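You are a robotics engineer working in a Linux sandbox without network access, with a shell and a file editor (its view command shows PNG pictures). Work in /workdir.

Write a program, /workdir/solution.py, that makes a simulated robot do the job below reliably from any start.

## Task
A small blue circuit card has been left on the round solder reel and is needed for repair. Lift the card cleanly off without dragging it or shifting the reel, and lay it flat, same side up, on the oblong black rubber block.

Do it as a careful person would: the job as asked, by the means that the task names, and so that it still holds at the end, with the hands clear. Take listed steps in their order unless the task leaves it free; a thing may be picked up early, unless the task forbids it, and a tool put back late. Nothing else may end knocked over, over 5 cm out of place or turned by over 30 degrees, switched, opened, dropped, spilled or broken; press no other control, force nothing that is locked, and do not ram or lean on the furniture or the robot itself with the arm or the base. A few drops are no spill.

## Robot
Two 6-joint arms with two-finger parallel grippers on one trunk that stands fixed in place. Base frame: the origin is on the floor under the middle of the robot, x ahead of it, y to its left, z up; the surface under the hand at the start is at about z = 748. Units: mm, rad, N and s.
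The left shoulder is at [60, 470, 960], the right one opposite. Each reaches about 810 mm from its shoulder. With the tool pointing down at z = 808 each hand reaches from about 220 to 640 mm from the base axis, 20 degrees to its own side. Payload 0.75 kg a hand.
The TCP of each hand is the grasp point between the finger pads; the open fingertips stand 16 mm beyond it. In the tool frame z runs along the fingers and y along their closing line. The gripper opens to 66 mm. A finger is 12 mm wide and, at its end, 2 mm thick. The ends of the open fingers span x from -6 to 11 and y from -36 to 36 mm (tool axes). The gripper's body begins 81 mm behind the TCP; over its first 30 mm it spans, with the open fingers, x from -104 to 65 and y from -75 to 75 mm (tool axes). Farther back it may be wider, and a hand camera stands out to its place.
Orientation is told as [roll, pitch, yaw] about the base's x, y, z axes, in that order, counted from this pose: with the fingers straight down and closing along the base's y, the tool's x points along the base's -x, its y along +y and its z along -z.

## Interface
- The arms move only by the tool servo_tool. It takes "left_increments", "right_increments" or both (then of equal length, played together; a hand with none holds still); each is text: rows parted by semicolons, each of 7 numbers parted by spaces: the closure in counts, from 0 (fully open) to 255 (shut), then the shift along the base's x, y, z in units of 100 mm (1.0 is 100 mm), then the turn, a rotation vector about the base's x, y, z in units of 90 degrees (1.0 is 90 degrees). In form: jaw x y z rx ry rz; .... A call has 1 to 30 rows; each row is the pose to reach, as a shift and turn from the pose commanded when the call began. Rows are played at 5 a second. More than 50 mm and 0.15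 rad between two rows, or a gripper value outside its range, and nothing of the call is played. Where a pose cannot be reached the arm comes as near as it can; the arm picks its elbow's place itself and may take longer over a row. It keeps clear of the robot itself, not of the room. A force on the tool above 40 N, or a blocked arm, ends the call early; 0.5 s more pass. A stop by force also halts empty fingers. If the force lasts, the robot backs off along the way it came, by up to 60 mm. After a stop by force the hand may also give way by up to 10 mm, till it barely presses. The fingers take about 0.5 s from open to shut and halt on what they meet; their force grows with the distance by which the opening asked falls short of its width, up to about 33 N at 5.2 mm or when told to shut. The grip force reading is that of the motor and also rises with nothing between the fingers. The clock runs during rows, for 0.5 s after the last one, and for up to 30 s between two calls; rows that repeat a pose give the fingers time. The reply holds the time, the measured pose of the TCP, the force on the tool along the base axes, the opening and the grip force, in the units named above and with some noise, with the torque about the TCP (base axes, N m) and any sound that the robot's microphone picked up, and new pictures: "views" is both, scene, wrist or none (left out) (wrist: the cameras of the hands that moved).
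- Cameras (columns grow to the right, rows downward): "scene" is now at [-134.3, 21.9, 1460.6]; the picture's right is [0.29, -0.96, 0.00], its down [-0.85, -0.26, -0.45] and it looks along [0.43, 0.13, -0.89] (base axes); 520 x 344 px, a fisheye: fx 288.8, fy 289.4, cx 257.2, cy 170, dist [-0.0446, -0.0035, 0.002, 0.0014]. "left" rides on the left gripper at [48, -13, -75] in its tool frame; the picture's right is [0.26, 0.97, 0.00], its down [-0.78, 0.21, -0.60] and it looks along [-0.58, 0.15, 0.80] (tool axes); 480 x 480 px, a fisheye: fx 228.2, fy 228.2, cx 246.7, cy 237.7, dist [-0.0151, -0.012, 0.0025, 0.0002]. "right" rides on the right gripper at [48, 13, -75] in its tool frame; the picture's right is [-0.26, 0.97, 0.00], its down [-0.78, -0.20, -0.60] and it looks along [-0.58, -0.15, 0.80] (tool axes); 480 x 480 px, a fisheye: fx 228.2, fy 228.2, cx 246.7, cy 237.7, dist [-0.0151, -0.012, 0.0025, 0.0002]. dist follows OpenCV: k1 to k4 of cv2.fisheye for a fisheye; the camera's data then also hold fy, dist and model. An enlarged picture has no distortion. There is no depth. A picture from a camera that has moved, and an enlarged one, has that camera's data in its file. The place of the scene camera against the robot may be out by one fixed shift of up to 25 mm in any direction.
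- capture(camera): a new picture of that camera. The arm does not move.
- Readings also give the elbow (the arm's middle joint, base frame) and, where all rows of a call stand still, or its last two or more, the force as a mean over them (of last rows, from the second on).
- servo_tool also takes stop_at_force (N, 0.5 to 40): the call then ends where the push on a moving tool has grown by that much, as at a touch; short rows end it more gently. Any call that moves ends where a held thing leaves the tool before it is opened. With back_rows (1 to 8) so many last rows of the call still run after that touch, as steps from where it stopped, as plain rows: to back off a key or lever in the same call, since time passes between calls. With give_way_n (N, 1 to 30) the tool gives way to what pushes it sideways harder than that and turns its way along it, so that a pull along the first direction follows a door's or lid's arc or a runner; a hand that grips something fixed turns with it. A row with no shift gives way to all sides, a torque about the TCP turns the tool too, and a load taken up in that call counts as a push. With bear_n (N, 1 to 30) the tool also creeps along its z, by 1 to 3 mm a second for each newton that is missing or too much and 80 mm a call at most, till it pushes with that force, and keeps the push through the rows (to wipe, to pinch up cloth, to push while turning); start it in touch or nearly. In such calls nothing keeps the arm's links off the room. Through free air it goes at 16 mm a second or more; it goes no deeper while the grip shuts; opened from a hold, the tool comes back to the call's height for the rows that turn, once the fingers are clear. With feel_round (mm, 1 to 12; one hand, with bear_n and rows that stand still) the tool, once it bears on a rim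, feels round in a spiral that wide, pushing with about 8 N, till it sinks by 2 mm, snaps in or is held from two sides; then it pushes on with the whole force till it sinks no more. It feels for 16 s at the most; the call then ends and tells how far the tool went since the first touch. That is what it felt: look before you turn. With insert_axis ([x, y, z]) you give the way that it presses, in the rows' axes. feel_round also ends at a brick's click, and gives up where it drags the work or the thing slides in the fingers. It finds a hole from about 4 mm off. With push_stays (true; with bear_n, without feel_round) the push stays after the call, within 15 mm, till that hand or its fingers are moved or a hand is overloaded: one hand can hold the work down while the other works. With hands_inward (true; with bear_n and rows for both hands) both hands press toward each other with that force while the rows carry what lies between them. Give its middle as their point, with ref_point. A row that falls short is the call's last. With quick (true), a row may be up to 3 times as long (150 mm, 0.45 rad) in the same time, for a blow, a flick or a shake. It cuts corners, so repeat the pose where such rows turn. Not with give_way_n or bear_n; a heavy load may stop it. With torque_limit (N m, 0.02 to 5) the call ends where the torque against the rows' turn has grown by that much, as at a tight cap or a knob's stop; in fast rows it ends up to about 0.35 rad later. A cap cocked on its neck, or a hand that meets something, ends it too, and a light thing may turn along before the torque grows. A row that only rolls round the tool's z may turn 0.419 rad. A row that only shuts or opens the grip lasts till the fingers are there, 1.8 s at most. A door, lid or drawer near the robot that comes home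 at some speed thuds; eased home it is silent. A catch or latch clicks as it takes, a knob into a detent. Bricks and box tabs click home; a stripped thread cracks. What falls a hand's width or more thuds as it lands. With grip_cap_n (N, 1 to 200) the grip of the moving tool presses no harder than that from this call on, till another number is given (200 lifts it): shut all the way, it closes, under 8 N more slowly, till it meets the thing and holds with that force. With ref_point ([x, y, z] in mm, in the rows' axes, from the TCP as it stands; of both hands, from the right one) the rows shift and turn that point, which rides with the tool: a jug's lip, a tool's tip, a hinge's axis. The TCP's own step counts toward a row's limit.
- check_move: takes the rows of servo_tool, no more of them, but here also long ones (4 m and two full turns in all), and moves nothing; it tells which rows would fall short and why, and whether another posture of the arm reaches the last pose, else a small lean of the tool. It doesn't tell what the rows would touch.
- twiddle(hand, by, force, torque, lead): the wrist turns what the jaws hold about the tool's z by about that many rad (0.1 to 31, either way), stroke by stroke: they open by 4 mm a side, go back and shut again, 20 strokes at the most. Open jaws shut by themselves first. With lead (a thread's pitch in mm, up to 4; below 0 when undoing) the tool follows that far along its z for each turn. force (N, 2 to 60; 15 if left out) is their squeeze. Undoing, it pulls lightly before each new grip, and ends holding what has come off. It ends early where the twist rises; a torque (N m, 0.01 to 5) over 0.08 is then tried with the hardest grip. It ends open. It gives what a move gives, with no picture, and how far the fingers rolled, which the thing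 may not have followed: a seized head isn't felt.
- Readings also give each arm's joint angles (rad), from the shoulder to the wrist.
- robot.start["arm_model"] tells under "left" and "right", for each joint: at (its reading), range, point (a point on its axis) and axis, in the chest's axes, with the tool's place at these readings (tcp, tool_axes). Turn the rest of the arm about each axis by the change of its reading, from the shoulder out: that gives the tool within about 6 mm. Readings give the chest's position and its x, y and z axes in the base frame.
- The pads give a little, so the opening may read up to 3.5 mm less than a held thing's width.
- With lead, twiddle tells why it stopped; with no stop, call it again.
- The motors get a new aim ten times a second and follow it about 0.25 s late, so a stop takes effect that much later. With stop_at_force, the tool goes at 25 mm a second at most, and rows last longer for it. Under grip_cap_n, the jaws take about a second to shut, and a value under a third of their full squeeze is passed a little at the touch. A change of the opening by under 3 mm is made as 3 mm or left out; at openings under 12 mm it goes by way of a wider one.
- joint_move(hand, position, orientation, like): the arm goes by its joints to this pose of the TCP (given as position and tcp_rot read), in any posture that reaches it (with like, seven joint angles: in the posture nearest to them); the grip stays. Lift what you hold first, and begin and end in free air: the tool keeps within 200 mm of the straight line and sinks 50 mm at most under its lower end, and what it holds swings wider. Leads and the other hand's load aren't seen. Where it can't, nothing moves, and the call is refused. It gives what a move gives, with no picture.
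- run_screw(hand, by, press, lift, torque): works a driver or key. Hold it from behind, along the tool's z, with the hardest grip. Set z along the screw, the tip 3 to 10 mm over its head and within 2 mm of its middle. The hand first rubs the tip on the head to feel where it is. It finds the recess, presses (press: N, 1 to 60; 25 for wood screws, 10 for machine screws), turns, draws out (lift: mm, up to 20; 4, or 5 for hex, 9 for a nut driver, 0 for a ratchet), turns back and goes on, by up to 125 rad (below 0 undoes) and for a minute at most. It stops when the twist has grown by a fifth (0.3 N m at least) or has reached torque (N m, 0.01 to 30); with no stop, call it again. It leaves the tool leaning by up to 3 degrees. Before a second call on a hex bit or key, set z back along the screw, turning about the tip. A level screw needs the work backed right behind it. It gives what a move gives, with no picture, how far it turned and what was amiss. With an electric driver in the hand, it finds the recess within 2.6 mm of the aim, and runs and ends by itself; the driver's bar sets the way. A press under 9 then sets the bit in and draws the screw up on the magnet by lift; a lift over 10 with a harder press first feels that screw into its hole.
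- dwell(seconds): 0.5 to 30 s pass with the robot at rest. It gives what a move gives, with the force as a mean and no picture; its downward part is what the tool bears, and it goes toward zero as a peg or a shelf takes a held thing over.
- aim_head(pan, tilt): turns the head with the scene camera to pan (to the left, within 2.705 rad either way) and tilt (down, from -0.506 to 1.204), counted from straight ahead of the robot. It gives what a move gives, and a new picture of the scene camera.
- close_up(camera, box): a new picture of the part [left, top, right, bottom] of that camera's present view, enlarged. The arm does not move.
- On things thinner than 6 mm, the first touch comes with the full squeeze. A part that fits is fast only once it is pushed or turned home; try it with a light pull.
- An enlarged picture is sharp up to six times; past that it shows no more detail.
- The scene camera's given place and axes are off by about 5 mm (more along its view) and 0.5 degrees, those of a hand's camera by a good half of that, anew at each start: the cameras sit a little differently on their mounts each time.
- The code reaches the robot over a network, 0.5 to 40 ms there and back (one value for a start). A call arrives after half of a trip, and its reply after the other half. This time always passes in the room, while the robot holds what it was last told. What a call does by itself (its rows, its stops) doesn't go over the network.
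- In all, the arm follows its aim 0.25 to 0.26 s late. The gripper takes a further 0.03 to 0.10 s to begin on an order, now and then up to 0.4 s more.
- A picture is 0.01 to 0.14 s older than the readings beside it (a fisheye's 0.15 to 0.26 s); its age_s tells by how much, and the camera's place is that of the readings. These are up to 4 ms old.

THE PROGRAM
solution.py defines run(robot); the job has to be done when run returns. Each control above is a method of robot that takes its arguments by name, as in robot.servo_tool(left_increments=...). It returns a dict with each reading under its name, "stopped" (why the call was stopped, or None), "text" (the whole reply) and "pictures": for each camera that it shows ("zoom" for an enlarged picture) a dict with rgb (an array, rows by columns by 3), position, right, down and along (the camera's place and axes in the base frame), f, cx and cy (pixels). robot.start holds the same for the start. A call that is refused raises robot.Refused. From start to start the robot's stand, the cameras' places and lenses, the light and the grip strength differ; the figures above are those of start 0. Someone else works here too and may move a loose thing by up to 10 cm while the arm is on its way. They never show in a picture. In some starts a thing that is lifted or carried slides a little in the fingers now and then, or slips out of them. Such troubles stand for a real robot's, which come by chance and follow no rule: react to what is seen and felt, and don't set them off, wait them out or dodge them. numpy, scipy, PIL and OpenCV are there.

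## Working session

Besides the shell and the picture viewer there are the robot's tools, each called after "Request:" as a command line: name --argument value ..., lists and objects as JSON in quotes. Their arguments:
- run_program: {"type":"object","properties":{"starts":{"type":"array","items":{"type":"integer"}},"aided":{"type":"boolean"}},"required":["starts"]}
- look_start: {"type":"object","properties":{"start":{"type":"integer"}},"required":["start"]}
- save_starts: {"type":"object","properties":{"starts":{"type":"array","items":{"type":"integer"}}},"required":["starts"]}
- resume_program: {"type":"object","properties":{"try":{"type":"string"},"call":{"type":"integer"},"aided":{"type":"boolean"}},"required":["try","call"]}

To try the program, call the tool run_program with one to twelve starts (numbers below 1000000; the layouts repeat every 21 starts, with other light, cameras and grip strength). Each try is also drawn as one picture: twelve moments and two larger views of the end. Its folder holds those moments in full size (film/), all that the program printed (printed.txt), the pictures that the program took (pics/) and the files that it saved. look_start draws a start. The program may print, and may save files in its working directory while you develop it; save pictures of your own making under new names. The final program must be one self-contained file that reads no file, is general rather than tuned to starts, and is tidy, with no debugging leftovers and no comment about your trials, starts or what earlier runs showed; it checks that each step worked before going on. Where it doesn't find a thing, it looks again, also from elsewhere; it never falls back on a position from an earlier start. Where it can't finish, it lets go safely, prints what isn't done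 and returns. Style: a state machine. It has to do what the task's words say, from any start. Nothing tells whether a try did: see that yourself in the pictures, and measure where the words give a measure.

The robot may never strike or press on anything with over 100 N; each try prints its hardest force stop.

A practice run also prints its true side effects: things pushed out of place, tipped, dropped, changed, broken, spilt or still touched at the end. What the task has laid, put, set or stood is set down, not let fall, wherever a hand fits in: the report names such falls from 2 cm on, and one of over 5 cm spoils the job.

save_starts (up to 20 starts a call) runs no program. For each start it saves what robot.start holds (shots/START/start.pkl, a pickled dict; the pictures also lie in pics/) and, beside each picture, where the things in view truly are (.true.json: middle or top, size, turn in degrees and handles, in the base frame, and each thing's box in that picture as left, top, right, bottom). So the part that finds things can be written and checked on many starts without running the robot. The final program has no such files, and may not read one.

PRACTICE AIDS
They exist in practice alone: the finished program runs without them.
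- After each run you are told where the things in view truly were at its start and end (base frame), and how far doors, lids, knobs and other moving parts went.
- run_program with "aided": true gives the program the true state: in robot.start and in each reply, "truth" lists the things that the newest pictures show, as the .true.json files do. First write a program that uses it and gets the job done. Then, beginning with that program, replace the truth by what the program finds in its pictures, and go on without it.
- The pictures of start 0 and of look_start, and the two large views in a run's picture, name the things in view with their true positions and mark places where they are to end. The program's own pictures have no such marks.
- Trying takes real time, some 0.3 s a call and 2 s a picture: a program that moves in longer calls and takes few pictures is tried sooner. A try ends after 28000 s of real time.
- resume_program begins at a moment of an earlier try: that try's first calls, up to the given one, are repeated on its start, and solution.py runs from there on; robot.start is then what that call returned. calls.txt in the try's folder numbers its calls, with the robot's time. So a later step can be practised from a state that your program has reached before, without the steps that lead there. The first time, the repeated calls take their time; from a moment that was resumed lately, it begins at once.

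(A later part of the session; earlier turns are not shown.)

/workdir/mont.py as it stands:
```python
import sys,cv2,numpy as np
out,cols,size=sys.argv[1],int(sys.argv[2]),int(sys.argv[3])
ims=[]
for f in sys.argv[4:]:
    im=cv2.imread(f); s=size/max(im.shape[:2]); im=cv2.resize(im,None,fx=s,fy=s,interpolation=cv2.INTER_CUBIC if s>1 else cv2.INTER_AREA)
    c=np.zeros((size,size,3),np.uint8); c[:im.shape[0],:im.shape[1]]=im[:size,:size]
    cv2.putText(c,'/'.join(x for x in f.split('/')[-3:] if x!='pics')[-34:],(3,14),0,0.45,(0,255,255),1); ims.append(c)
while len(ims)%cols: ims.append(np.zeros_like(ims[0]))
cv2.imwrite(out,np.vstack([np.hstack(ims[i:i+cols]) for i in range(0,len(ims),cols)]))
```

View /workdir/v/a.png

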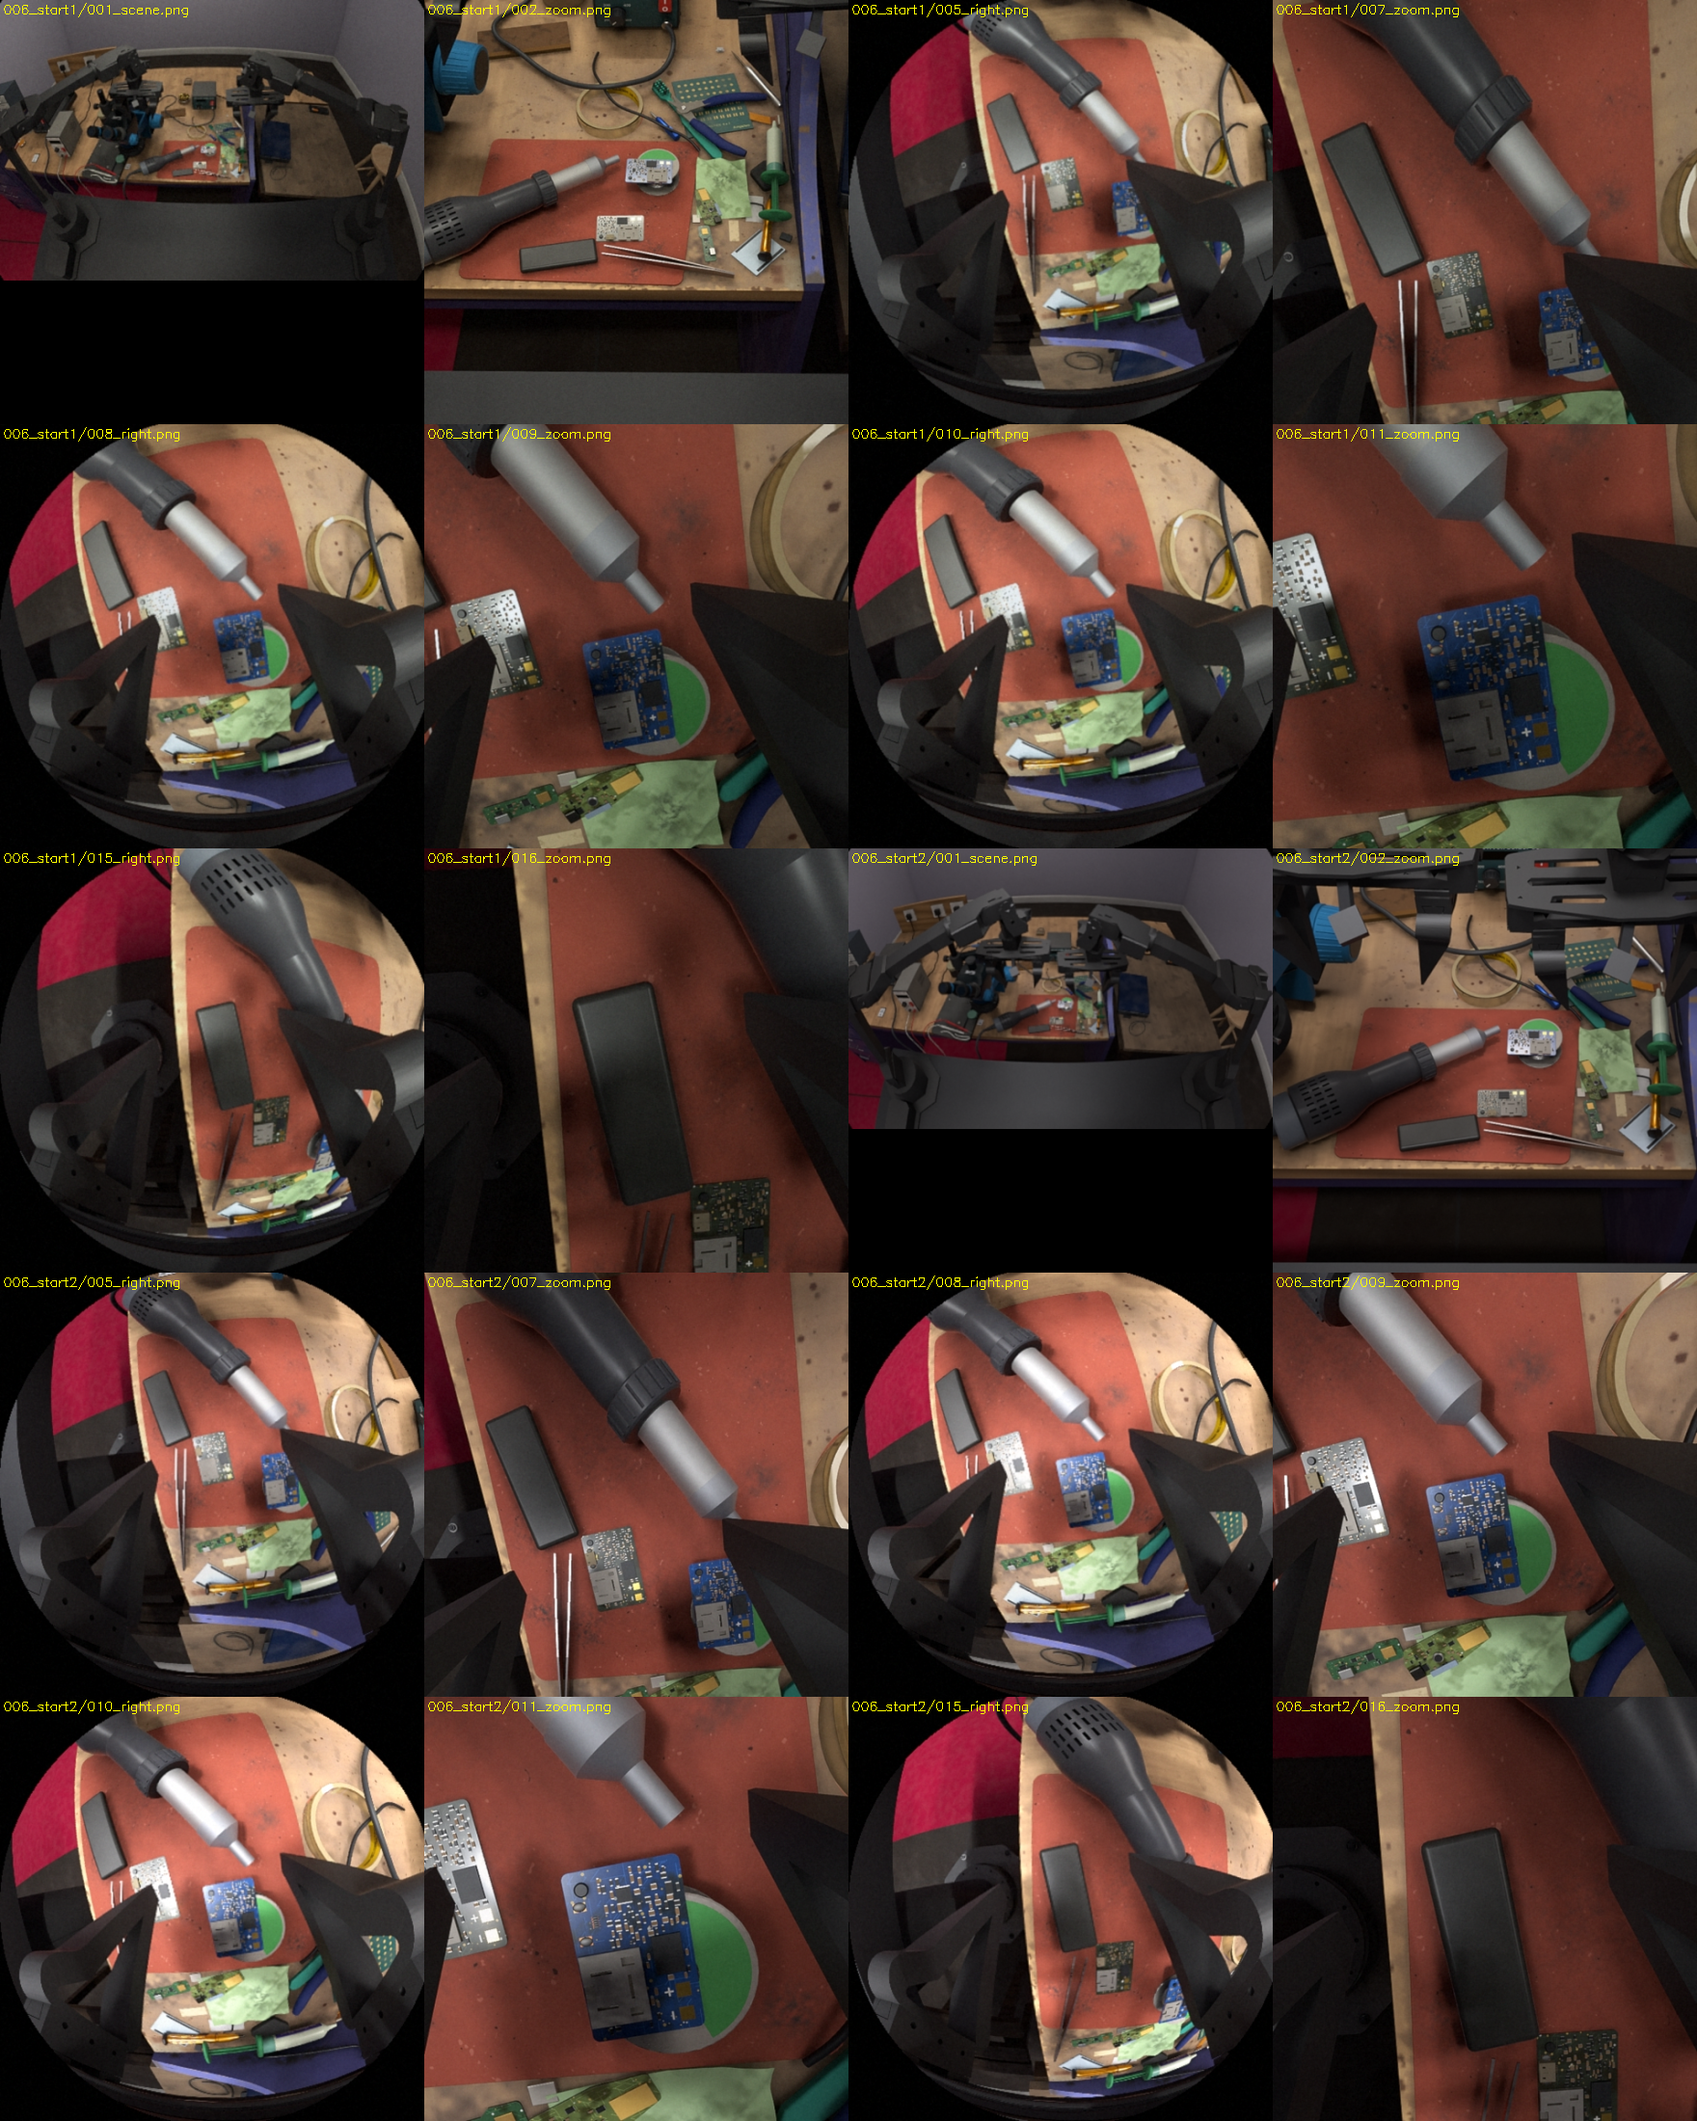

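Request:
run_program --starts '[3,4,5,6,7,8,9,10,11,12]' --aided true

```text
start 3: the program ran to its end; ended at 14 s after 14 calls; force stops 0; side effects: none; picture: runs/007_start3/film.png
truly, at the start (base frame, mm): blue spare phone board middle [480.0, -16.0, 788.0], turned -92.0 degrees; black hard rubber block middle [385.0, 75.0, 766.0], turned -80.0 degrees; solder reel middle [487.0, -24.0, 775.0], turned -90.0 degrees; zoom knob middle [395.0, 265.0, 947.0], turned to 60.0 degrees (shut 0.0, open 240.0); microscope head middle [426.0, 260.0, 939.0], slid to -0.3 (shut -20.0, open 30.0); ring lamp dial middle [378.0, 267.0, 866.0], turned to 0.0 degrees (shut 0.0, open 180.0); hot-air gun middle [428.0, 139.0, 789.0], turned -61.0 degrees; focus knob middle [565.0, 241.0, 863.0], turned to -3.2 degrees (shut -200.0, open 300.0); steel tweezers leaf middle [373.0, -45.0, 767.0], turned to -0.0 degrees (shut 0.0, open 4.0); lid middle [426.0, 327.0, 787.0], turned -90.0 degrees; steel tweezers middle [380.0, -36.0, 767.0], turned 77.0 degrees; white coded backlight module middle [409.0, 298.0, 761.0], turned -98.0 degrees; red silicone mat middle [450.0, 52.0, 761.0], turned -90.0 degrees; small phone display middle [394.0, -128.0, 761.0], turned -136.0 degrees; phone board middle [421.0, 14.0, 764.0], turned -89.0 degrees; narrow charging board middle [405.0, -76.0, 762.0], turned -171.0 degrees
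truly, at the end (base frame, mm): blue spare phone board middle [478.0, -15.0, 788.0], turned -92.0 degrees; black hard rubber block middle [385.0, 75.0, 766.0], turned -80.0 degrees; solder reel middle [487.0, -24.0, 775.0], turned -90.0 degrees; burnt charging port middle [408.0, 24.0, 765.0], turned -89.0 degrees; hot-air gun middle [428.0, 138.0, 789.0], turned -61.0 degrees; red silicone mat middle [450.0, 52.0, 761.0], turned -90.0 degrees; phone board middle [421.0, 14.0, 764.0], turned -89.0 degrees; steel tweezers leaf middle [373.0, -45.0, 767.0], turned to -0.0 degrees (shut 0.0, open 4.0); steel tweezers middle [380.0, -36.0, 767.0], turned 77.0 degrees; small shield can middle [435.0, -66.0, 761.0], turned -90.0 degrees; narrow charging board middle [405.0, -76.0, 762.0], turned -171.0 degrees; zoom knob middle [395.0, 265.0, 947.0], turned to 60.0 degrees (shut 0.0, open 240.0); scrap microphone board middle [451.0, -78.0, 763.0], turned -162.0 degrees; ring lamp dial middle [378.0, 267.0, 866.0], turned to 0.0 degrees (shut 0.0, open 180.0); microscope head middle [426.0, 260.0, 939.0], slid to -0.3 (shut -20.0, open 30.0); cream paper strip middle [421.0, -104.0, 760.0], its own corners [[408.0, -99.0, 760.0], [408.0, -109.0, 760.0], [434.0, -109.0, 760.0], [434.0, -99.0, 760.0]], 100% lying open
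truly, parts that move: zoom knob turns from 0 (shut) to 240 (open) degrees: 60 at the start, 60 to 60 on the way, 60 at the end; microscope head slides from -20 (shut) to 30 (open) mm: -0.3 at the start, -0.3 to -0.3 on the way, -0.3 at the end; ring lamp dial turns from 0 (shut) to 180 (open) degrees: 0 at the start, 0 to 0 on the way, 0 at the end; focus knob turns from -200 (shut) to 300 (open) degrees: -3.2 at the start, -3.2 to -3.2 on the way, -3.2 at the end; steel tweezers leaf turns from 0 (shut) to 4 (open) degrees: -0 at the start, -0 to -0 on the way, -0 at the end; syringe plunger slides from 0 (shut) to 45 (open) mm: 0 at the start, 0 to 0 on the way, 0 at the end
moved card [-1.  1.  0.] block [0. 0. 0.]

start 4: the program ran to its end; ended at 14 s after 14 calls; force stops 0; side effects: none; picture: runs/007_start4/film.png
truly, at the start (base frame, mm): blue spare phone board middle [429.0, 34.0, 788.0], turned -92.0 degrees; black hard rubber block middle [335.0, 125.0, 766.0], turned -80.0 degrees; solder reel middle [437.0, 26.0, 775.0], turned -90.0 degrees; microscope head middle [375.0, 310.0, 939.0], slid to -0.3 (shut -20.0, open 30.0); zoom knob middle [345.0, 315.0, 947.0], turned to 60.0 degrees (shut 0.0, open 240.0); ring lamp dial middle [328.0, 317.0, 866.0], turned to 0.0 degrees (shut 0.0, open 180.0); syringe plunger middle [400.0, -98.0, 780.0], slid to 0.0 (shut 0.0, open 45.0); gold screwdriver middle [373.0, -89.0, 767.0], turned -9.0 degrees; small phone display middle [344.0, -78.0, 761.0], turned -136.0 degrees; narrow charging board middle [355.0, -26.0, 762.0], turned -171.0 degrees; steel tweezers middle [330.0, 14.0, 767.0], turned 77.0 degrees; cream paper strip middle [371.0, -54.0, 760.0], its own corners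 [[358.0, -49.0, 760.0], [358.0, -59.0, 760.0], [384.0, -59.0, 760.0], [384.0, -49.0, 760.0]], 100% lying open; steel tweezers leaf middle [323.0, 5.0, 767.0], turned to -0.0 degrees (shut 0.0, open 4.0); grey rubber boot middle [362.0, -107.0, 762.0], turned -115.0 degrees; scrap microphone board middle [401.0, -28.0, 763.0], turned -162.0 degrees; small shield can middle [385.0, -15.0, 761.0], turned -90.0 degrees
truly, at the end (base frame, mm): blue spare phone board middle [428.0, 35.0, 788.0], turned -92.0 degrees; black hard rubber block middle [335.0, 125.0, 766.0], turned -80.0 degrees; solder reel middle [437.0, 26.0, 775.0], turned -90.0 degrees; hot-air gun middle [378.0, 188.0, 789.0], turned -61.0 degrees; burnt charging port middle [358.0, 74.0, 765.0], turned -89.0 degrees; red silicone mat middle [400.0, 102.0, 761.0], turned -90.0 degrees; phone board middle [371.0, 64.0, 764.0], turned -89.0 degrees; microscope head middle [375.0, 310.0, 939.0], slid to -0.3 (shut -20.0, open 30.0); zoom knob middle [345.0, 315.0, 947.0], turned to 60.0 degrees (shut 0.0, open 240.0); steel tweezers leaf middle [323.0, 5.0, 767.0], turned to -0.0 degrees (shut 0.0, open 4.0); steel tweezers middle [330.0, 14.0, 767.0], turned 77.0 degrees; small shield can middle [385.0, -15.0, 761.0], turned -90.0 degrees; narrow charging board middle [355.0, -26.0, 762.0], turned -171.0 degrees; ring lamp dial middle [328.0, 317.0, 866.0], turned to 0.0 degrees (shut 0.0, open 180.0); scrap microphone board middle [401.0, -28.0, 763.0], turned -162.0 degrees; cream paper strip middle [371.0, -54.0, 760.0], its own corners [[358.0, -49.0, 760.0], [358.0, -59.0, 760.0], [384.0, -59.0, 760.0], [384.0, -49.0, 760.0]], 100% lying open
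truly, parts that move: microscope head slides from -20 (shut) to 30 (open) mm: -0.3 at the start, -0.3 to -0.3 on the way, -0.3 at the end; zoom knob turns from 0 (shut) to 240 (open) degrees: 60 at the start, 60 to 60 on the way, 60 at the end; ring lamp dial turns from 0 (shut) to 180 (open) degrees: 0 at the start, 0 to 0 on the way, 0 at the end; syringe plunger slides from 0 (shut) to 45 (open) mm: 0 at the start, 0 to 0 on the way, 0 at the end; steel tweezers leaf turns from 0 (shut) to 4 (open) degrees: -0 at the start, -0 to -0 on the way, -0 at the end; focus knob turns from -200 (shut) to 300 (open) degrees: -3.2 at the start, -3.2 to -3.2 on the way, -3.2 at the end
moved card [-1.  0.  0.] block [0. 0. 0.]

start 5: the program ran to its end; ended at 14 s after 14 calls; force stops 0; side effects: none; picture: runs/007_start5/film.png
truly, at the start (base frame, mm): blue spare phone board middle [430.0, -16.0, 788.0], turned -92.0 degrees; black hard rubber block middle [335.0, 75.0, 766.0], turned -80.0 degrees; solder reel middle [437.0, -24.0, 775.0], turned -90.0 degrees; zoom knob middle [345.0, 265.0, 947.0], turned to 60.0 degrees (shut 0.0, open 240.0); microscope head middle [376.0, 260.0, 939.0], slid to -0.3 (shut -20.0, open 30.0); ring lamp dial middle [328.0, 267.0, 866.0], turned to 0.0 degrees (shut 0.0, open 180.0); focus knob middle [515.0, 241.0, 863.0], turned to -3.2 degrees (shut -200.0, open 300.0); hot-air gun middle [378.0, 139.0, 789.0], turned -61.0 degrees; microscope middle [425.0, 349.0, 895.0], turned -98.0 degrees; lid middle [376.0, 327.0, 787.0], turned -90.0 degrees; green tip cleaner tin middle [376.0, 327.0, 781.0], turned -90.0 degrees; white coded backlight module middle [359.0, 298.0, 761.0], turned -98.0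 degrees; red test probe middle [322.0, 373.0, 779.0], turned -111.0 degrees; white cable offcut middle [286.0, 373.0, 778.0]; steel tweezers leaf middle [323.0, -45.0, 767.0], turned to -0.0 degrees (shut 0.0, open 4.0); steel tweezers middle [330.0, -36.0, 767.0], turned 77.0 degrees
truly, at the end (base frame, mm): blue spare phone board middle [428.0, -15.0, 788.0], turned -92.0 degrees; black hard rubber block middle [335.0, 75.0, 766.0], turned -80.0 degrees; solder reel middle [437.0, -24.0, 775.0], turned -90.0 degrees; burnt charging port middle [358.0, 24.0, 765.0], turned -89.0 degrees; phone board middle [371.0, 14.0, 764.0], turned -89.0 degrees; red silicone mat middle [400.0, 52.0, 761.0], turned -90.0 degrees; hot-air gun middle [378.0, 138.0, 789.0], turned -61.0 degrees; zoom knob middle [345.0, 265.0, 947.0], turned to 60.0 degrees (shut 0.0, open 240.0); microscope head middle [376.0, 260.0, 939.0], slid to -0.3 (shut -20.0, open 30.0); steel tweezers leaf middle [323.0, -45.0, 767.0], turned to -0.0 degrees (shut 0.0, open 4.0); steel tweezers middle [330.0, -36.0, 767.0], turned 77.0 degrees; small shield can middle [385.0, -65.0, 761.0], turned -90.0 degrees; narrow charging board middle [355.0, -76.0, 762.0], turned -171.0 degrees; scrap microphone board middle [401.0, -78.0, 763.0], turned -162.0 degrees; cream paper strip middle [371.0, -104.0, 760.0], its own corners [[358.0, -99.0, 760.0], [358.0, -109.0, 760.0], [384.0, -109.0, 760.0], [384.0, -99.0, 760.0]], 100% lying open; green wiping cloth middle [425.0, -94.0, 764.0], its own corners [[386.0, -66.0, 762.0], [387.0, -124.0, 763.0], [461.0, -120.0, 768.0], [464.0, -68.0, 768.0]], 93% lying open
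truly, parts that move: zoom knob turns from 0 (shut) to 240 (open) degrees: 60 at the start, 60 to 60 on the way, 60 at the end; microscope head slides from -20 (shut) to 30 (open) mm: -0.3 at the start, -0.3 to -0.3 on the way, -0.3 at the end; ring lamp dial turns from 0 (shut) to 180 (open) degrees: 0 at the start, 0 to 0 on the way, 0 at the end; focus knob turns from -200 (shut) to 300 (open) degrees: -3.2 at the start, -3.2 to -3.2 on the way, -3.2 at the end; steel tweezers leaf turns from 0 (shut) to 4 (open) degrees: -0 at the start, -0 to -0 on the way, -0 at the end; syringe plunger slides from 0 (shut) to 45 (open) mm: 0 at the start, 0 to 0 on the way, 0 at the end
moved card [-1.  1.  0.] block [0. 0. 0.]

start 6: the program ran to its end; ended at 14 s after 14 calls; force stops 0; side effects: none; picture: runs/007_start6/film.png
truly, at the start (base frame, mm): blue spare phone board middle [480.0, -16.0, 788.0], turned -92.0 degrees; black hard rubber block middle [385.0, 75.0, 766.0], turned -80.0 degrees; solder reel middle [487.0, -24.0, 775.0], turned -90.0 degrees; zoom knob middle [395.0, 265.0, 947.0], turned to 60.0 degrees (shut 0.0, open 240.0); microscope head middle [426.0, 260.0, 939.0], slid to -0.3 (shut -20.0, open 30.0); ring lamp dial middle [378.0, 267.0, 866.0], turned to 0.0 degrees (shut 0.0, open 180.0); hot-air gun middle [428.0, 139.0, 789.0], turned -61.0 degrees; red silicone mat middle [450.0, 52.0, 761.0], turned -90.0 degrees; phone board middle [421.0, 14.0, 764.0], turned -89.0 degrees; focus knob middle [565.0, 241.0, 863.0], turned to -3.2 degrees (shut -200.0, open 300.0); steel tweezers leaf middle [373.0, -45.0, 767.0], turned to -0.0 degrees (shut 0.0, open 4.0); steel tweezers middle [380.0, -36.0, 767.0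], turned 77.0 degrees; white coded backlight module middle [409.0, 298.0, 761.0], turned -98.0 degrees; lid middle [426.0, 327.0, 787.0], turned -90.0 degrees; green tip cleaner tin middle [426.0, 327.0, 781.0], turned -90.0 degrees; small phone display middle [394.0, -128.0, 761.0], turned -136.0 degrees
truly, at the end (base frame, mm): blue spare phone board middle [478.0, -15.0, 788.0], turned -92.0 degrees; black hard rubber block middle [385.0, 75.0, 766.0], turned -80.0 degrees; solder reel middle [487.0, -24.0, 775.0], turned -90.0 degrees; burnt charging port middle [408.0, 24.0, 765.0], turned -89.0 degrees; red silicone mat middle [450.0, 52.0, 761.0], turned -90.0 degrees; hot-air gun middle [428.0, 138.0, 789.0], turned -61.0 degrees; phone board middle [421.0, 14.0, 764.0], turned -89.0 degrees; steel tweezers leaf middle [373.0, -45.0, 767.0], turned to -0.0 degrees (shut 0.0, open 4.0); steel tweezers middle [380.0, -36.0, 767.0], turned 77.0 degrees; small shield can middle [435.0, -66.0, 761.0], turned -90.0 degrees; zoom knob middle [395.0, 265.0, 947.0], turned to 60.0 degrees (shut 0.0, open 240.0); narrow charging board middle [405.0, -76.0, 762.0], turned -171.0 degrees; scrap microphone board middle [451.0, -78.0, 763.0], turned -162.0 degrees; microscope head middle [426.0, 260.0, 939.0], slid to -0.3 (shut -20.0, open 30.0); ring lamp dial middle [378.0, 267.0, 866.0], turned to 0.0 degrees (shut 0.0, open 180.0); cream paper strip middle [421.0, -104.0, 760.0], its own corners [[408.0, -99.0, 760.0], [408.0, -109.0, 760.0], [434.0, -109.0, 760.0], [434.0, -99.0, 760.0]], 100% lying open
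truly, parts that move: zoom knob turns from 0 (shut) to 240 (open) degrees: 60 at the start, 60 to 60 on the way, 60 at the end; microscope head slides from -20 (shut) to 30 (open) mm: -0.3 at the start, -0.3 to -0.3 on the way, -0.3 at the end; ring lamp dial turns from 0 (shut) to 180 (open) degrees: 0 at the start, 0 to 0 on the way, 0 at the end; focus knob turns from -200 (shut) to 300 (open) degrees: -3.2 at the start, -3.2 to -3.2 on the way, -3.2 at the end; steel tweezers leaf turns from 0 (shut) to 4 (open) degrees: -0 at the start, -0 to -0 on the way, -0 at the end
moved card [-1.  1.  0.] block [0. 0. 0.]

start 7: the program ran to its end; ended at 14 s after 14 calls; force stops 0; side effects: none; picture: runs/007_start7/film.png
truly, at the start (base frame, mm): blue spare phone board middle [430.0, 34.0, 788.0], turned -92.0 degrees; black hard rubber block middle [335.0, 125.0, 766.0], turned -80.0 degrees; solder reel middle [437.0, 26.0, 775.0], turned -90.0 degrees; zoom knob middle [345.0, 315.0, 947.0], turned to 60.0 degrees (shut 0.0, open 240.0); microscope head middle [376.0, 310.0, 939.0], slid to -0.3 (shut -20.0, open 30.0); ring lamp dial middle [328.0, 317.0, 866.0], turned to 0.0 degrees (shut 0.0, open 180.0); focus knob middle [515.0, 291.0, 863.0], turned to -3.2 degrees (shut -200.0, open 300.0); steel tweezers leaf middle [323.0, 5.0, 767.0], turned to -0.0 degrees (shut 0.0, open 4.0); steel tweezers middle [330.0, 14.0, 767.0], turned 77.0 degrees; microscope middle [425.0, 399.0, 895.0], turned -98.0 degrees; narrow charging board middle [355.0, -26.0, 762.0], turned -171.0 degrees; small phone display middle [344.0, -78.0, 761.0], turned -136.0 degrees; gold screwdriver middle [373.0, -89.0, 767.0], turned -9.0 degrees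; syringe plunger middle [400.0, -98.0, 780.0], slid to 0.0 (shut 0.0, open 45.0); cream paper strip middle [371.0, -54.0, 760.0], its own corners [[358.0, -49.0, 760.0], [358.0, -59.0, 760.0], [384.0, -59.0, 760.0], [384.0, -49.0, 760.0]], 100% lying open; small shield can middle [385.0, -15.0, 761.0], turned -90.0 degrees
truly, at the end (base frame, mm): blue spare phone board middle [428.0, 35.0, 788.0], turned -92.0 degrees; black hard rubber block middle [335.0, 125.0, 766.0], turned -80.0 degrees; solder reel middle [437.0, 26.0, 775.0], turned -90.0 degrees; burnt charging port middle [358.0, 74.0, 765.0], turned -89.0 degrees; hot-air gun middle [378.0, 188.0, 789.0], turned -61.0 degrees; red silicone mat middle [400.0, 102.0, 761.0], turned -90.0 degrees; phone board middle [371.0, 64.0, 764.0], turned -89.0 degrees; zoom knob middle [345.0, 315.0, 947.0], turned to 60.0 degrees (shut 0.0, open 240.0); steel tweezers leaf middle [323.0, 5.0, 767.0], turned to -0.0 degrees (shut 0.0, open 4.0); steel tweezers middle [330.0, 14.0, 767.0], turned 77.0 degrees; microscope head middle [376.0, 310.0, 939.0], slid to -0.3 (shut -20.0, open 30.0); small shield can middle [385.0, -15.0, 761.0], turned -90.0 degrees; narrow charging board middle [355.0, -26.0, 762.0], turned -171.0 degrees; scrap microphone board middle [401.0, -28.0, 763.0], turned -162.0 degrees; cream paper strip middle [371.0, -54.0, 760.0], its own corners [[358.0, -49.0, 760.0], [358.0, -59.0, 760.0], [384.0, -59.0, 760.0], [384.0, -49.0, 760.0]], 100% lying open; green wiping cloth middle [425.0, -44.0, 764.0], its own corners [[386.0, -16.0, 762.0], [387.0, -74.0, 763.0], [461.0, -70.0, 768.0], [464.0, -18.0, 768.0]], 93% lying open
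truly, parts that move: zoom knob turns from 0 (shut) to 240 (open) degrees: 60 at the start, 60 to 60 on the way, 60 at the end; microscope head slides from -20 (shut) to 30 (open) mm: -0.3 at the start, -0.3 to -0.3 on the way, -0.3 at the end; ring lamp dial turns from 0 (shut) to 180 (open) degrees: 0 at the start, 0 to 0 on the way, 0 at the end; focus knob turns from -200 (shut) to 300 (open) degrees: -3.2 at the start, -3.2 to -3.2 on the way, -3.2 at the end; steel tweezers leaf turns from 0 (shut) to 4 (open) degrees: -0 at the start, -0 to -0 on the way, -0 at the end; syringe plunger slides from 0 (shut) to 45 (open) mm: 0 at the start, 0 to 0 on the way, 0 at the end
moved card [-1.  1.  0.] block [0. 0. 0.]

start 8: the program ran to its end; ended at 14 s after 14 calls; force stops 0; side effects: none; picture: runs/007_start8/film.png
truly, at the start (base frame, mm): blue spare phone board middle [430.0, -16.0, 788.0], turned -92.0 degrees; black hard rubber block middle [335.0, 75.0, 766.0], turned -80.0 degrees; solder reel middle [437.0, -24.0, 775.0], turned -90.0 degrees; zoom knob middle [345.0, 265.0, 947.0], turned to 60.0 degrees (shut 0.0, open 240.0); microscope head middle [376.0, 260.0, 939.0], slid to -0.3 (shut -20.0, open 30.0); syringe plunger middle [400.0, -148.0, 780.0], slid to 0.0 (shut 0.0, open 45.0); ring lamp dial middle [328.0, 267.0, 866.0], turned to 0.0 degrees (shut 0.0, open 180.0); gold screwdriver middle [373.0, -139.0, 767.0], turned -9.0 degrees; small phone display middle [344.0, -128.0, 761.0], turned -136.0 degrees; grey rubber boot middle [362.0, -157.0, 762.0], turned -115.0 degrees; cream paper strip middle [371.0, -104.0, 760.0], its own corners [[358.0, -99.0, 760.0], [358.0, -109.0, 760.0], [384.0, -109.0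, 760.0], [384.0, -99.0, 760.0]], 100% lying open; narrow charging board middle [355.0, -76.0, 762.0], turned -171.0 degrees; steel tweezers middle [330.0, -36.0, 767.0], turned 77.0 degrees; steel tweezers leaf middle [323.0, -45.0, 767.0], turned to -0.0 degrees (shut 0.0, open 4.0); paper scrap middle [399.0, -128.0, 760.0], its own corners [[383.0, -117.0, 760.0], [381.0, -134.0, 760.0], [415.0, -138.0, 760.0], [417.0, -121.0, 760.0]], 100% lying open; scrap microphone board middle [401.0, -78.0, 763.0], turned -162.0 degrees
truly, at the end (base frame, mm): blue spare phone board middle [428.0, -15.0, 788.0], turned -92.0 degrees; black hard rubber block middle [335.0, 75.0, 766.0], turned -80.0 degrees; solder reel middle [437.0, -24.0, 775.0], turned -90.0 degrees; burnt charging port middle [358.0, 24.0, 765.0], turned -89.0 degrees; hot-air gun middle [378.0, 138.0, 789.0], turned -61.0 degrees; red silicone mat middle [400.0, 52.0, 761.0], turned -90.0 degrees; phone board middle [371.0, 14.0, 764.0], turned -89.0 degrees; steel tweezers leaf middle [323.0, -45.0, 767.0], turned to -0.0 degrees (shut 0.0, open 4.0); steel tweezers middle [330.0, -36.0, 767.0], turned 77.0 degrees; zoom knob middle [345.0, 265.0, 947.0], turned to 60.0 degrees (shut 0.0, open 240.0); small shield can middle [385.0, -65.0, 761.0], turned -90.0 degrees; microscope head middle [376.0, 260.0, 939.0], slid to -0.3 (shut -20.0, open 30.0); narrow charging board middle [355.0, -76.0, 762.0], turned -171.0 degrees; ring lamp dial middle [328.0, 267.0, 866.0], turned to 0.0 degrees (shut 0.0, open 180.0); scrap microphone board middle [401.0, -78.0, 763.0], turned -162.0 degrees; cream paper strip middle [371.0, -104.0, 760.0], its own corners [[358.0, -99.0, 760.0], [358.0, -109.0, 760.0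], [384.0, -109.0, 760.0], [384.0, -99.0, 760.0]], 100% lying open
truly, parts that move: zoom knob turns from 0 (shut) to 240 (open) degrees: 60 at the start, 60 to 60 on the way, 60 at the end; microscope head slides from -20 (shut) to 30 (open) mm: -0.3 at the start, -0.3 to -0.3 on the way, -0.3 at the end; syringe plunger slides from 0 (shut) to 45 (open) mm: 0 at the start, 0 to 0 on the way, 0 at the end; ring lamp dial turns from 0 (shut) to 180 (open) degrees: 0 at the start, 0 to 0 on the way, 0 at the end; steel tweezers leaf turns from 0 (shut) to 4 (open) degrees: -0 at the start, -0 to -0 on the way, -0 at the end
moved card [-1.  1.  0.] block [0. 0. 0.]

start 9: the program ran to its end; ended at 14 s after 14 calls; force stops 0; side effects: none; picture: runs/007_start9/film.png
truly, at the start (base frame, mm): blue spare phone board middle [480.0, -16.0, 788.0], turned -92.0 degrees; black hard rubber block middle [385.0, 75.0, 766.0], turned -80.0 degrees; solder reel middle [487.0, -24.0, 775.0], turned -90.0 degrees; zoom knob middle [395.0, 265.0, 947.0], turned to 60.0 degrees (shut 0.0, open 240.0); microscope head middle [425.0, 260.0, 939.0], slid to -0.3 (shut -20.0, open 30.0); ring lamp dial middle [378.0, 267.0, 866.0], turned to 0.0 degrees (shut 0.0, open 180.0); small phone display middle [394.0, -128.0, 761.0], turned -136.0 degrees; gold screwdriver middle [423.0, -139.0, 767.0], turned -9.0 degrees; syringe plunger middle [450.0, -148.0, 780.0], slid to 0.0 (shut 0.0, open 45.0); grey rubber boot middle [412.0, -157.0, 762.0], turned -115.0 degrees; steel tweezers leaf middle [373.0, -45.0, 767.0], turned to -0.0 degrees (shut 0.0, open 4.0); steel tweezers middle [380.0, -36.0, 767.0], turned 77.0 degrees; narrow charging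 board middle [405.0, -76.0, 762.0], turned -171.0 degrees; cream paper strip middle [421.0, -104.0, 760.0], its own corners [[408.0, -99.0, 760.0], [408.0, -109.0, 760.0], [434.0, -109.0, 760.0], [434.0, -99.0, 760.0]], 100% lying open; hot-air gun middle [428.0, 139.0, 789.0], turned -61.0 degrees; paper scrap middle [449.0, -128.0, 760.0], its own corners [[433.0, -117.0, 760.0], [431.0, -134.0, 760.0], [465.0, -138.0, 760.0], [467.0, -121.0, 760.0]], 100% lying open
truly, at the end (base frame, mm): blue spare phone board middle [478.0, -15.0, 788.0], turned -92.0 degrees; black hard rubber block middle [385.0, 75.0, 766.0], turned -80.0 degrees; solder reel middle [487.0, -24.0, 775.0], turned -90.0 degrees; burnt charging port middle [408.0, 24.0, 765.0], turned -89.0 degrees; hot-air gun middle [428.0, 138.0, 789.0], turned -61.0 degrees; red silicone mat middle [450.0, 52.0, 761.0], turned -90.0 degrees; phone board middle [421.0, 14.0, 764.0], turned -89.0 degrees; steel tweezers leaf middle [373.0, -45.0, 767.0], turned to -0.0 degrees (shut 0.0, open 4.0); steel tweezers middle [380.0, -36.0, 767.0], turned 77.0 degrees; zoom knob middle [395.0, 265.0, 947.0], turned to 60.0 degrees (shut 0.0, open 240.0); small shield can middle [435.0, -65.0, 761.0], turned -90.0 degrees; narrow charging board middle [405.0, -76.0, 762.0], turned -171.0 degrees; scrap microphone board middle [451.0, -78.0, 763.0], turned -162.0 degrees; microscope head middle [425.0, 260.0, 939.0], slid to -0.3 (shut -20.0, open 30.0); ring lamp dial middle [378.0, 267.0, 866.0], turned to 0.0 degrees (shut 0.0, open 180.0); cream paper strip middle [421.0, -104.0, 760.0], its own corners [[408.0, -99.0, 760.0], [408.0, -109.0, 760.0], [434.0, -109.0, 760.0], [434.0, -99.0, 760.0]], 100% lying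 open
truly, parts that move: zoom knob turns from 0 (shut) to 240 (open) degrees: 60 at the start, 60 to 60 on the way, 60 at the end; microscope head slides from -20 (shut) to 30 (open) mm: -0.3 at the start, -0.3 to -0.3 on the way, -0.3 at the end; ring lamp dial turns from 0 (shut) to 180 (open) degrees: 0 at the start, 0 to 0 on the way, 0 at the end; syringe plunger slides from 0 (shut) to 45 (open) mm: 0 at the start, 0 to 0 on the way, 0 at the end; steel tweezers leaf turns from 0 (shut) to 4 (open) degrees: -0 at the start, -0 to -0 on the way, -0 at the end
moved card [-1.  1.  0.] block [0. 0. 0.]

start 10: the program ran to its end; ended at 14 s after 14 calls; force stops 0; side effects: none; picture: runs/007_start10/film.png
truly, at the start (base frame, mm): blue spare phone board middle [430.0, 34.0, 788.0], turned -92.0 degrees; black hard rubber block middle [335.0, 125.0, 766.0], turned -80.0 degrees; solder reel middle [437.0, 26.0, 775.0], turned -90.0 degrees; microscope head middle [376.0, 310.0, 939.0], slid to -0.3 (shut -20.0, open 30.0); zoom knob middle [345.0, 315.0, 947.0], turned to 60.0 degrees (shut 0.0, open 240.0); focus knob middle [515.0, 291.0, 863.0], turned to -3.2 degrees (shut -200.0, open 300.0); microscope middle [425.0, 399.0, 895.0], turned -98.0 degrees; lid middle [376.0, 377.0, 787.0], turned -90.0 degrees; syringe plunger middle [400.0, -98.0, 780.0], slid to 0.0 (shut 0.0, open 45.0); spares box lid middle [605.0, 399.0, 838.0], turned to -0.0 degrees (shut 0.0, open 100.0); green tip cleaner tin middle [376.0, 377.0, 781.0], turned -90.0 degrees; gold screwdriver middle [373.0, -89.0, 767.0], turned -9.0 degrees; small phone display middle [344.0, -78.0, 761.0], turned -136.0 degrees; grey rubber boot middle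 [362.0, -107.0, 762.0], turned -115.0 degrees; cream paper strip middle [371.0, -54.0, 760.0], its own corners [[358.0, -49.0, 760.0], [358.0, -59.0, 760.0], [384.0, -59.0, 760.0], [384.0, -49.0, 760.0]], 100% lying open; narrow charging board middle [355.0, -26.0, 762.0], turned -171.0 degrees
truly, at the end (base frame, mm): blue spare phone board middle [428.0, 35.0, 788.0], turned -92.0 degrees; black hard rubber block middle [335.0, 125.0, 766.0], turned -80.0 degrees; solder reel middle [437.0, 26.0, 775.0], turned -90.0 degrees; burnt charging port middle [358.0, 74.0, 765.0], turned -89.0 degrees; hot-air gun middle [378.0, 188.0, 789.0], turned -61.0 degrees; red silicone mat middle [400.0, 102.0, 761.0], turned -90.0 degrees; phone board middle [371.0, 64.0, 764.0], turned -89.0 degrees; microscope head middle [376.0, 310.0, 939.0], slid to -0.3 (shut -20.0, open 30.0); zoom knob middle [345.0, 315.0, 947.0], turned to 60.0 degrees (shut 0.0, open 240.0); steel tweezers leaf middle [323.0, 5.0, 767.0], turned to -0.0 degrees (shut 0.0, open 4.0); steel tweezers middle [330.0, 14.0, 767.0], turned 77.0 degrees; small shield can middle [385.0, -15.0, 761.0], turned -90.0 degrees; narrow charging board middle [355.0, -26.0, 762.0], turned -171.0 degrees; scrap microphone board middle [401.0, -28.0, 763.0], turned -162.0 degrees; focus knob middle [515.0, 291.0, 863.0], turned to -3.2 degrees (shut -200.0, open 300.0); cream paper strip middle [371.0, -54.0, 760.0], its own corners [[358.0, -49.0, 760.0], [358.0, -59.0, 760.0], [384.0, -59.0, 760.0], [384.0, -49.0, 760.0]], 100% lying open
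truly, parts that move: microscope head slides from -20 (shut) to 30 (open) mm: -0.3 at the start, -0.3 to -0.3 on the way, -0.3 at the end; zoom knob turns from 0 (shut) to 240 (open) degrees: 60 at the start, 60 to 60 on the way, 60 at the end; focus knob turns from -200 (shut) to 300 (open) degrees: -3.2 at the start, -3.2 to -3.2 on the way, -3.2 at the end; syringe plunger slides from 0 (shut) to 45 (open) mm: 0 at the start, 0 to 0 on the way, 0 at the end; spares box lid turns from 0 (shut) to 100 (open) degrees: -0 at the start, -0 to -0 on the way, -0 at the end; steel tweezers leaf turns from 0 (shut) to 4 (open) degrees: -0 at the start, -0 to -0 on the way, -0 at the end
moved card [-1.  1.  0.] block [0. 0. 0.]

start 11: the program ran to its end; ended at 14 s after 14 calls; force stops 0; side effects: none; picture: runs/007_start11/film.png
truly, at the start (base frame, mm): blue spare phone board middle [429.0, -16.0, 788.0], turned -92.0 degrees; black hard rubber block middle [335.0, 75.0, 766.0], turned -80.0 degrees; solder reel middle [437.0, -24.0, 775.0], turned -90.0 degrees; microscope head middle [375.0, 260.0, 939.0], slid to -0.3 (shut -20.0, open 30.0); zoom knob middle [345.0, 265.0, 947.0], turned to 60.0 degrees (shut 0.0, open 240.0); hot-air gun middle [378.0, 139.0, 789.0], turned -61.0 degrees; focus knob middle [515.0, 241.0, 863.0], turned to -3.2 degrees (shut -200.0, open 300.0); red silicone mat middle [400.0, 52.0, 761.0], turned -90.0 degrees; syringe plunger middle [400.0, -148.0, 780.0], slid to 0.0 (shut 0.0, open 45.0); gold screwdriver middle [373.0, -139.0, 767.0], turned -9.0 degrees; burnt charging port middle [358.0, 24.0, 765.0], turned -89.0 degrees; microscope middle [425.0, 349.0, 895.0], turned -98.0 degrees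; small phone display middle [344.0, -128.0, 761.0], turned -136.0 degrees; grey rubber boot middle [362.0, -157.0, 762.0], turned -115.0 degrees; lid middle [376.0, 327.0, 787.0], turned -90.0 degrees; phone board middle [371.0, 14.0, 764.0], turned -89.0 degrees
truly, at the end (base frame, mm): blue spare phone board middle [428.0, -15.0, 788.0], turned -92.0 degrees; black hard rubber block middle [335.0, 75.0, 766.0], turned -80.0 degrees; solder reel middle [437.0, -24.0, 775.0], turned -90.0 degrees; burnt charging port middle [358.0, 24.0, 765.0], turned -89.0 degrees; red silicone mat middle [400.0, 52.0, 761.0], turned -90.0 degrees; phone board middle [371.0, 14.0, 764.0], turned -89.0 degrees; hot-air gun middle [378.0, 138.0, 789.0], turned -61.0 degrees; microscope head middle [375.0, 260.0, 939.0], slid to -0.3 (shut -20.0, open 30.0); zoom knob middle [345.0, 265.0, 947.0], turned to 60.0 degrees (shut 0.0, open 240.0); steel tweezers leaf middle [323.0, -45.0, 767.0], turned to -0.0 degrees (shut 0.0, open 4.0); steel tweezers middle [330.0, -36.0, 767.0], turned 77.0 degrees; small shield can middle [385.0, -65.0, 761.0], turned -90.0 degrees; narrow charging board middle [355.0, -76.0, 762.0], turned -171.0 degrees; scrap microphone board middle [401.0, -78.0, 763.0], turned -162.0 degrees; focus knob middle [515.0, 241.0, 863.0], turned to -3.2 degrees (shut -200.0, open 300.0); cream paper strip middle [371.0, -104.0, 760.0], its own corners [[358.0, -99.0, 760.0], [358.0, -109.0, 760.0], [384.0, -109.0, 760.0], [384.0, -99.0, 760.0]], 100% lying open
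truly, parts that move: microscope head slides from -20 (shut) to 30 (open) mm: -0.3 at the start, -0.3 to -0.3 on the way, -0.3 at the end; zoom knob turns from 0 (shut) to 240 (open) degrees: 60 at the start, 60 to 60 on the way, 60 at the end; focus knob turns from -200 (shut) to 300 (open) degrees: -3.2 at the start, -3.2 to -3.2 on the way, -3.2 at the end; syringe plunger slides from 0 (shut) to 45 (open) mm: 0 at the start, 0 to 0 on the way, 0 at the end; steel tweezers leaf turns from 0 (shut) to 4 (open) degrees: -0 at the start, -0 to -0 on the way, -0 at the end
moved card [-1.  1.  0.] block [0. 0. 0.]

start 12: the program ran to its end; ended at 14 s after 14 calls; force stops 0; side effects: none; picture: runs/007_start12/film.png
truly, at the start (base frame, mm): blue spare phone board middle [430.0, 34.0, 788.0], turned -92.0 degrees; black hard rubber block middle [335.0, 125.0, 766.0], turned -80.0 degrees; solder reel middle [437.0, 26.0, 775.0], turned -90.0 degrees; microscope head middle [375.0, 310.0, 939.0], slid to -0.3 (shut -20.0, open 30.0); zoom knob middle [345.0, 315.0, 947.0], turned to 60.0 degrees (shut 0.0, open 240.0); ring lamp dial middle [328.0, 317.0, 866.0], turned to 0.0 degrees (shut 0.0, open 180.0); focus knob middle [515.0, 291.0, 863.0], turned to -3.2 degrees (shut -200.0, open 300.0); syringe plunger middle [400.0, -98.0, 780.0], slid to 0.0 (shut 0.0, open 45.0); gold screwdriver middle [373.0, -89.0, 767.0], turned -9.0 degrees; small phone display middle [344.0, -78.0, 761.0], turned -136.0 degrees; grey rubber boot middle [362.0, -107.0, 762.0], turned -115.0 degrees; cream paper strip middle [371.0, -54.0, 760.0], its own corners [[358.0, -49.0, 760.0], [358.0, -59.0, 760.0], [384.0, -59.0, 760.0], [384.0,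 -49.0, 760.0]], 100% lying open; narrow charging board middle [355.0, -26.0, 762.0], turned -171.0 degrees; steel tweezers middle [330.0, 14.0, 767.0], turned 77.0 degrees; paper scrap middle [399.0, -78.0, 760.0], its own corners [[383.0, -67.0, 760.0], [381.0, -84.0, 760.0], [415.0, -88.0, 760.0], [417.0, -71.0, 760.0]], 100% lying open; steel tweezers leaf middle [323.0, 5.0, 767.0], turned to -0.0 degrees (shut 0.0, open 4.0)
truly, at the end (base frame, mm): blue spare phone board middle [428.0, 35.0, 788.0], turned -92.0 degrees; black hard rubber block middle [335.0, 125.0, 766.0], turned -80.0 degrees; solder reel middle [437.0, 26.0, 775.0], turned -90.0 degrees; burnt charging port middle [358.0, 74.0, 765.0], turned -89.0 degrees; hot-air gun middle [378.0, 188.0, 789.0], turned -61.0 degrees; red silicone mat middle [400.0, 102.0, 761.0], turned -90.0 degrees; phone board middle [371.0, 64.0, 764.0], turned -89.0 degrees; microscope head middle [375.0, 310.0, 939.0], slid to -0.3 (shut -20.0, open 30.0); zoom knob middle [345.0, 315.0, 947.0], turned to 60.0 degrees (shut 0.0, open 240.0); steel tweezers leaf middle [323.0, 5.0, 767.0], turned to -0.0 degrees (shut 0.0, open 4.0); steel tweezers middle [330.0, 14.0, 767.0], turned 77.0 degrees; small shield can middle [385.0, -15.0, 761.0], turned -90.0 degrees; narrow charging board middle [355.0, -26.0, 762.0], turned -171.0 degrees; scrap microphone board middle [401.0, -28.0, 763.0], turned -162.0 degrees; cream paper strip middle [371.0, -54.0, 760.0], its own corners [[358.0, -49.0, 760.0], [358.0, -59.0, 760.0], [384.0, -59.0, 760.0], [384.0, -49.0, 760.0]], 100% lying open; green wiping cloth middle [425.0, -44.0, 764.0], its own corners [[386.0, -16.0, 762.0], [387.0, -74.0, 763.0], [461.0, -70.0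, 768.0], [464.0, -18.0, 768.0]], 93% lying open
truly, parts that move: microscope head slides from -20 (shut) to 30 (open) mm: -0.3 at the start, -0.3 to -0.3 on the way, -0.3 at the end; zoom knob turns from 0 (shut) to 240 (open) degrees: 60 at the start, 60 to 60 on the way, 60 at the end; ring lamp dial turns from 0 (shut) to 180 (open) degrees: 0 at the start, 0 to 0 on the way, 0 at the end; focus knob turns from -200 (shut) to 300 (open) degrees: -3.2 at the start, -3.2 to -3.2 on the way, -3.2 at the end; syringe plunger slides from 0 (shut) to 45 (open) mm: 0 at the start, 0 to 0 on the way, 0 at the end; steel tweezers leaf turns from 0 (shut) to 4 (open) degrees: -0 at the start, -0 to -0 on the way, -0 at the end
moved card [-1.  1.  0.] block [0. 0. 0.]
```

```bash
cd /workdir; python3 mont.py v/a.png 4 400 runs/007_start*/pics/002_zoom.png; for d in runs/007_start*; do ls $d/pics/*zoom.png | sed -n '4p;5p'; done > v/l.txt; python3 mont.py v/b.png 5 320 $(cat v/l.txt)
```

```text
(no output)
```

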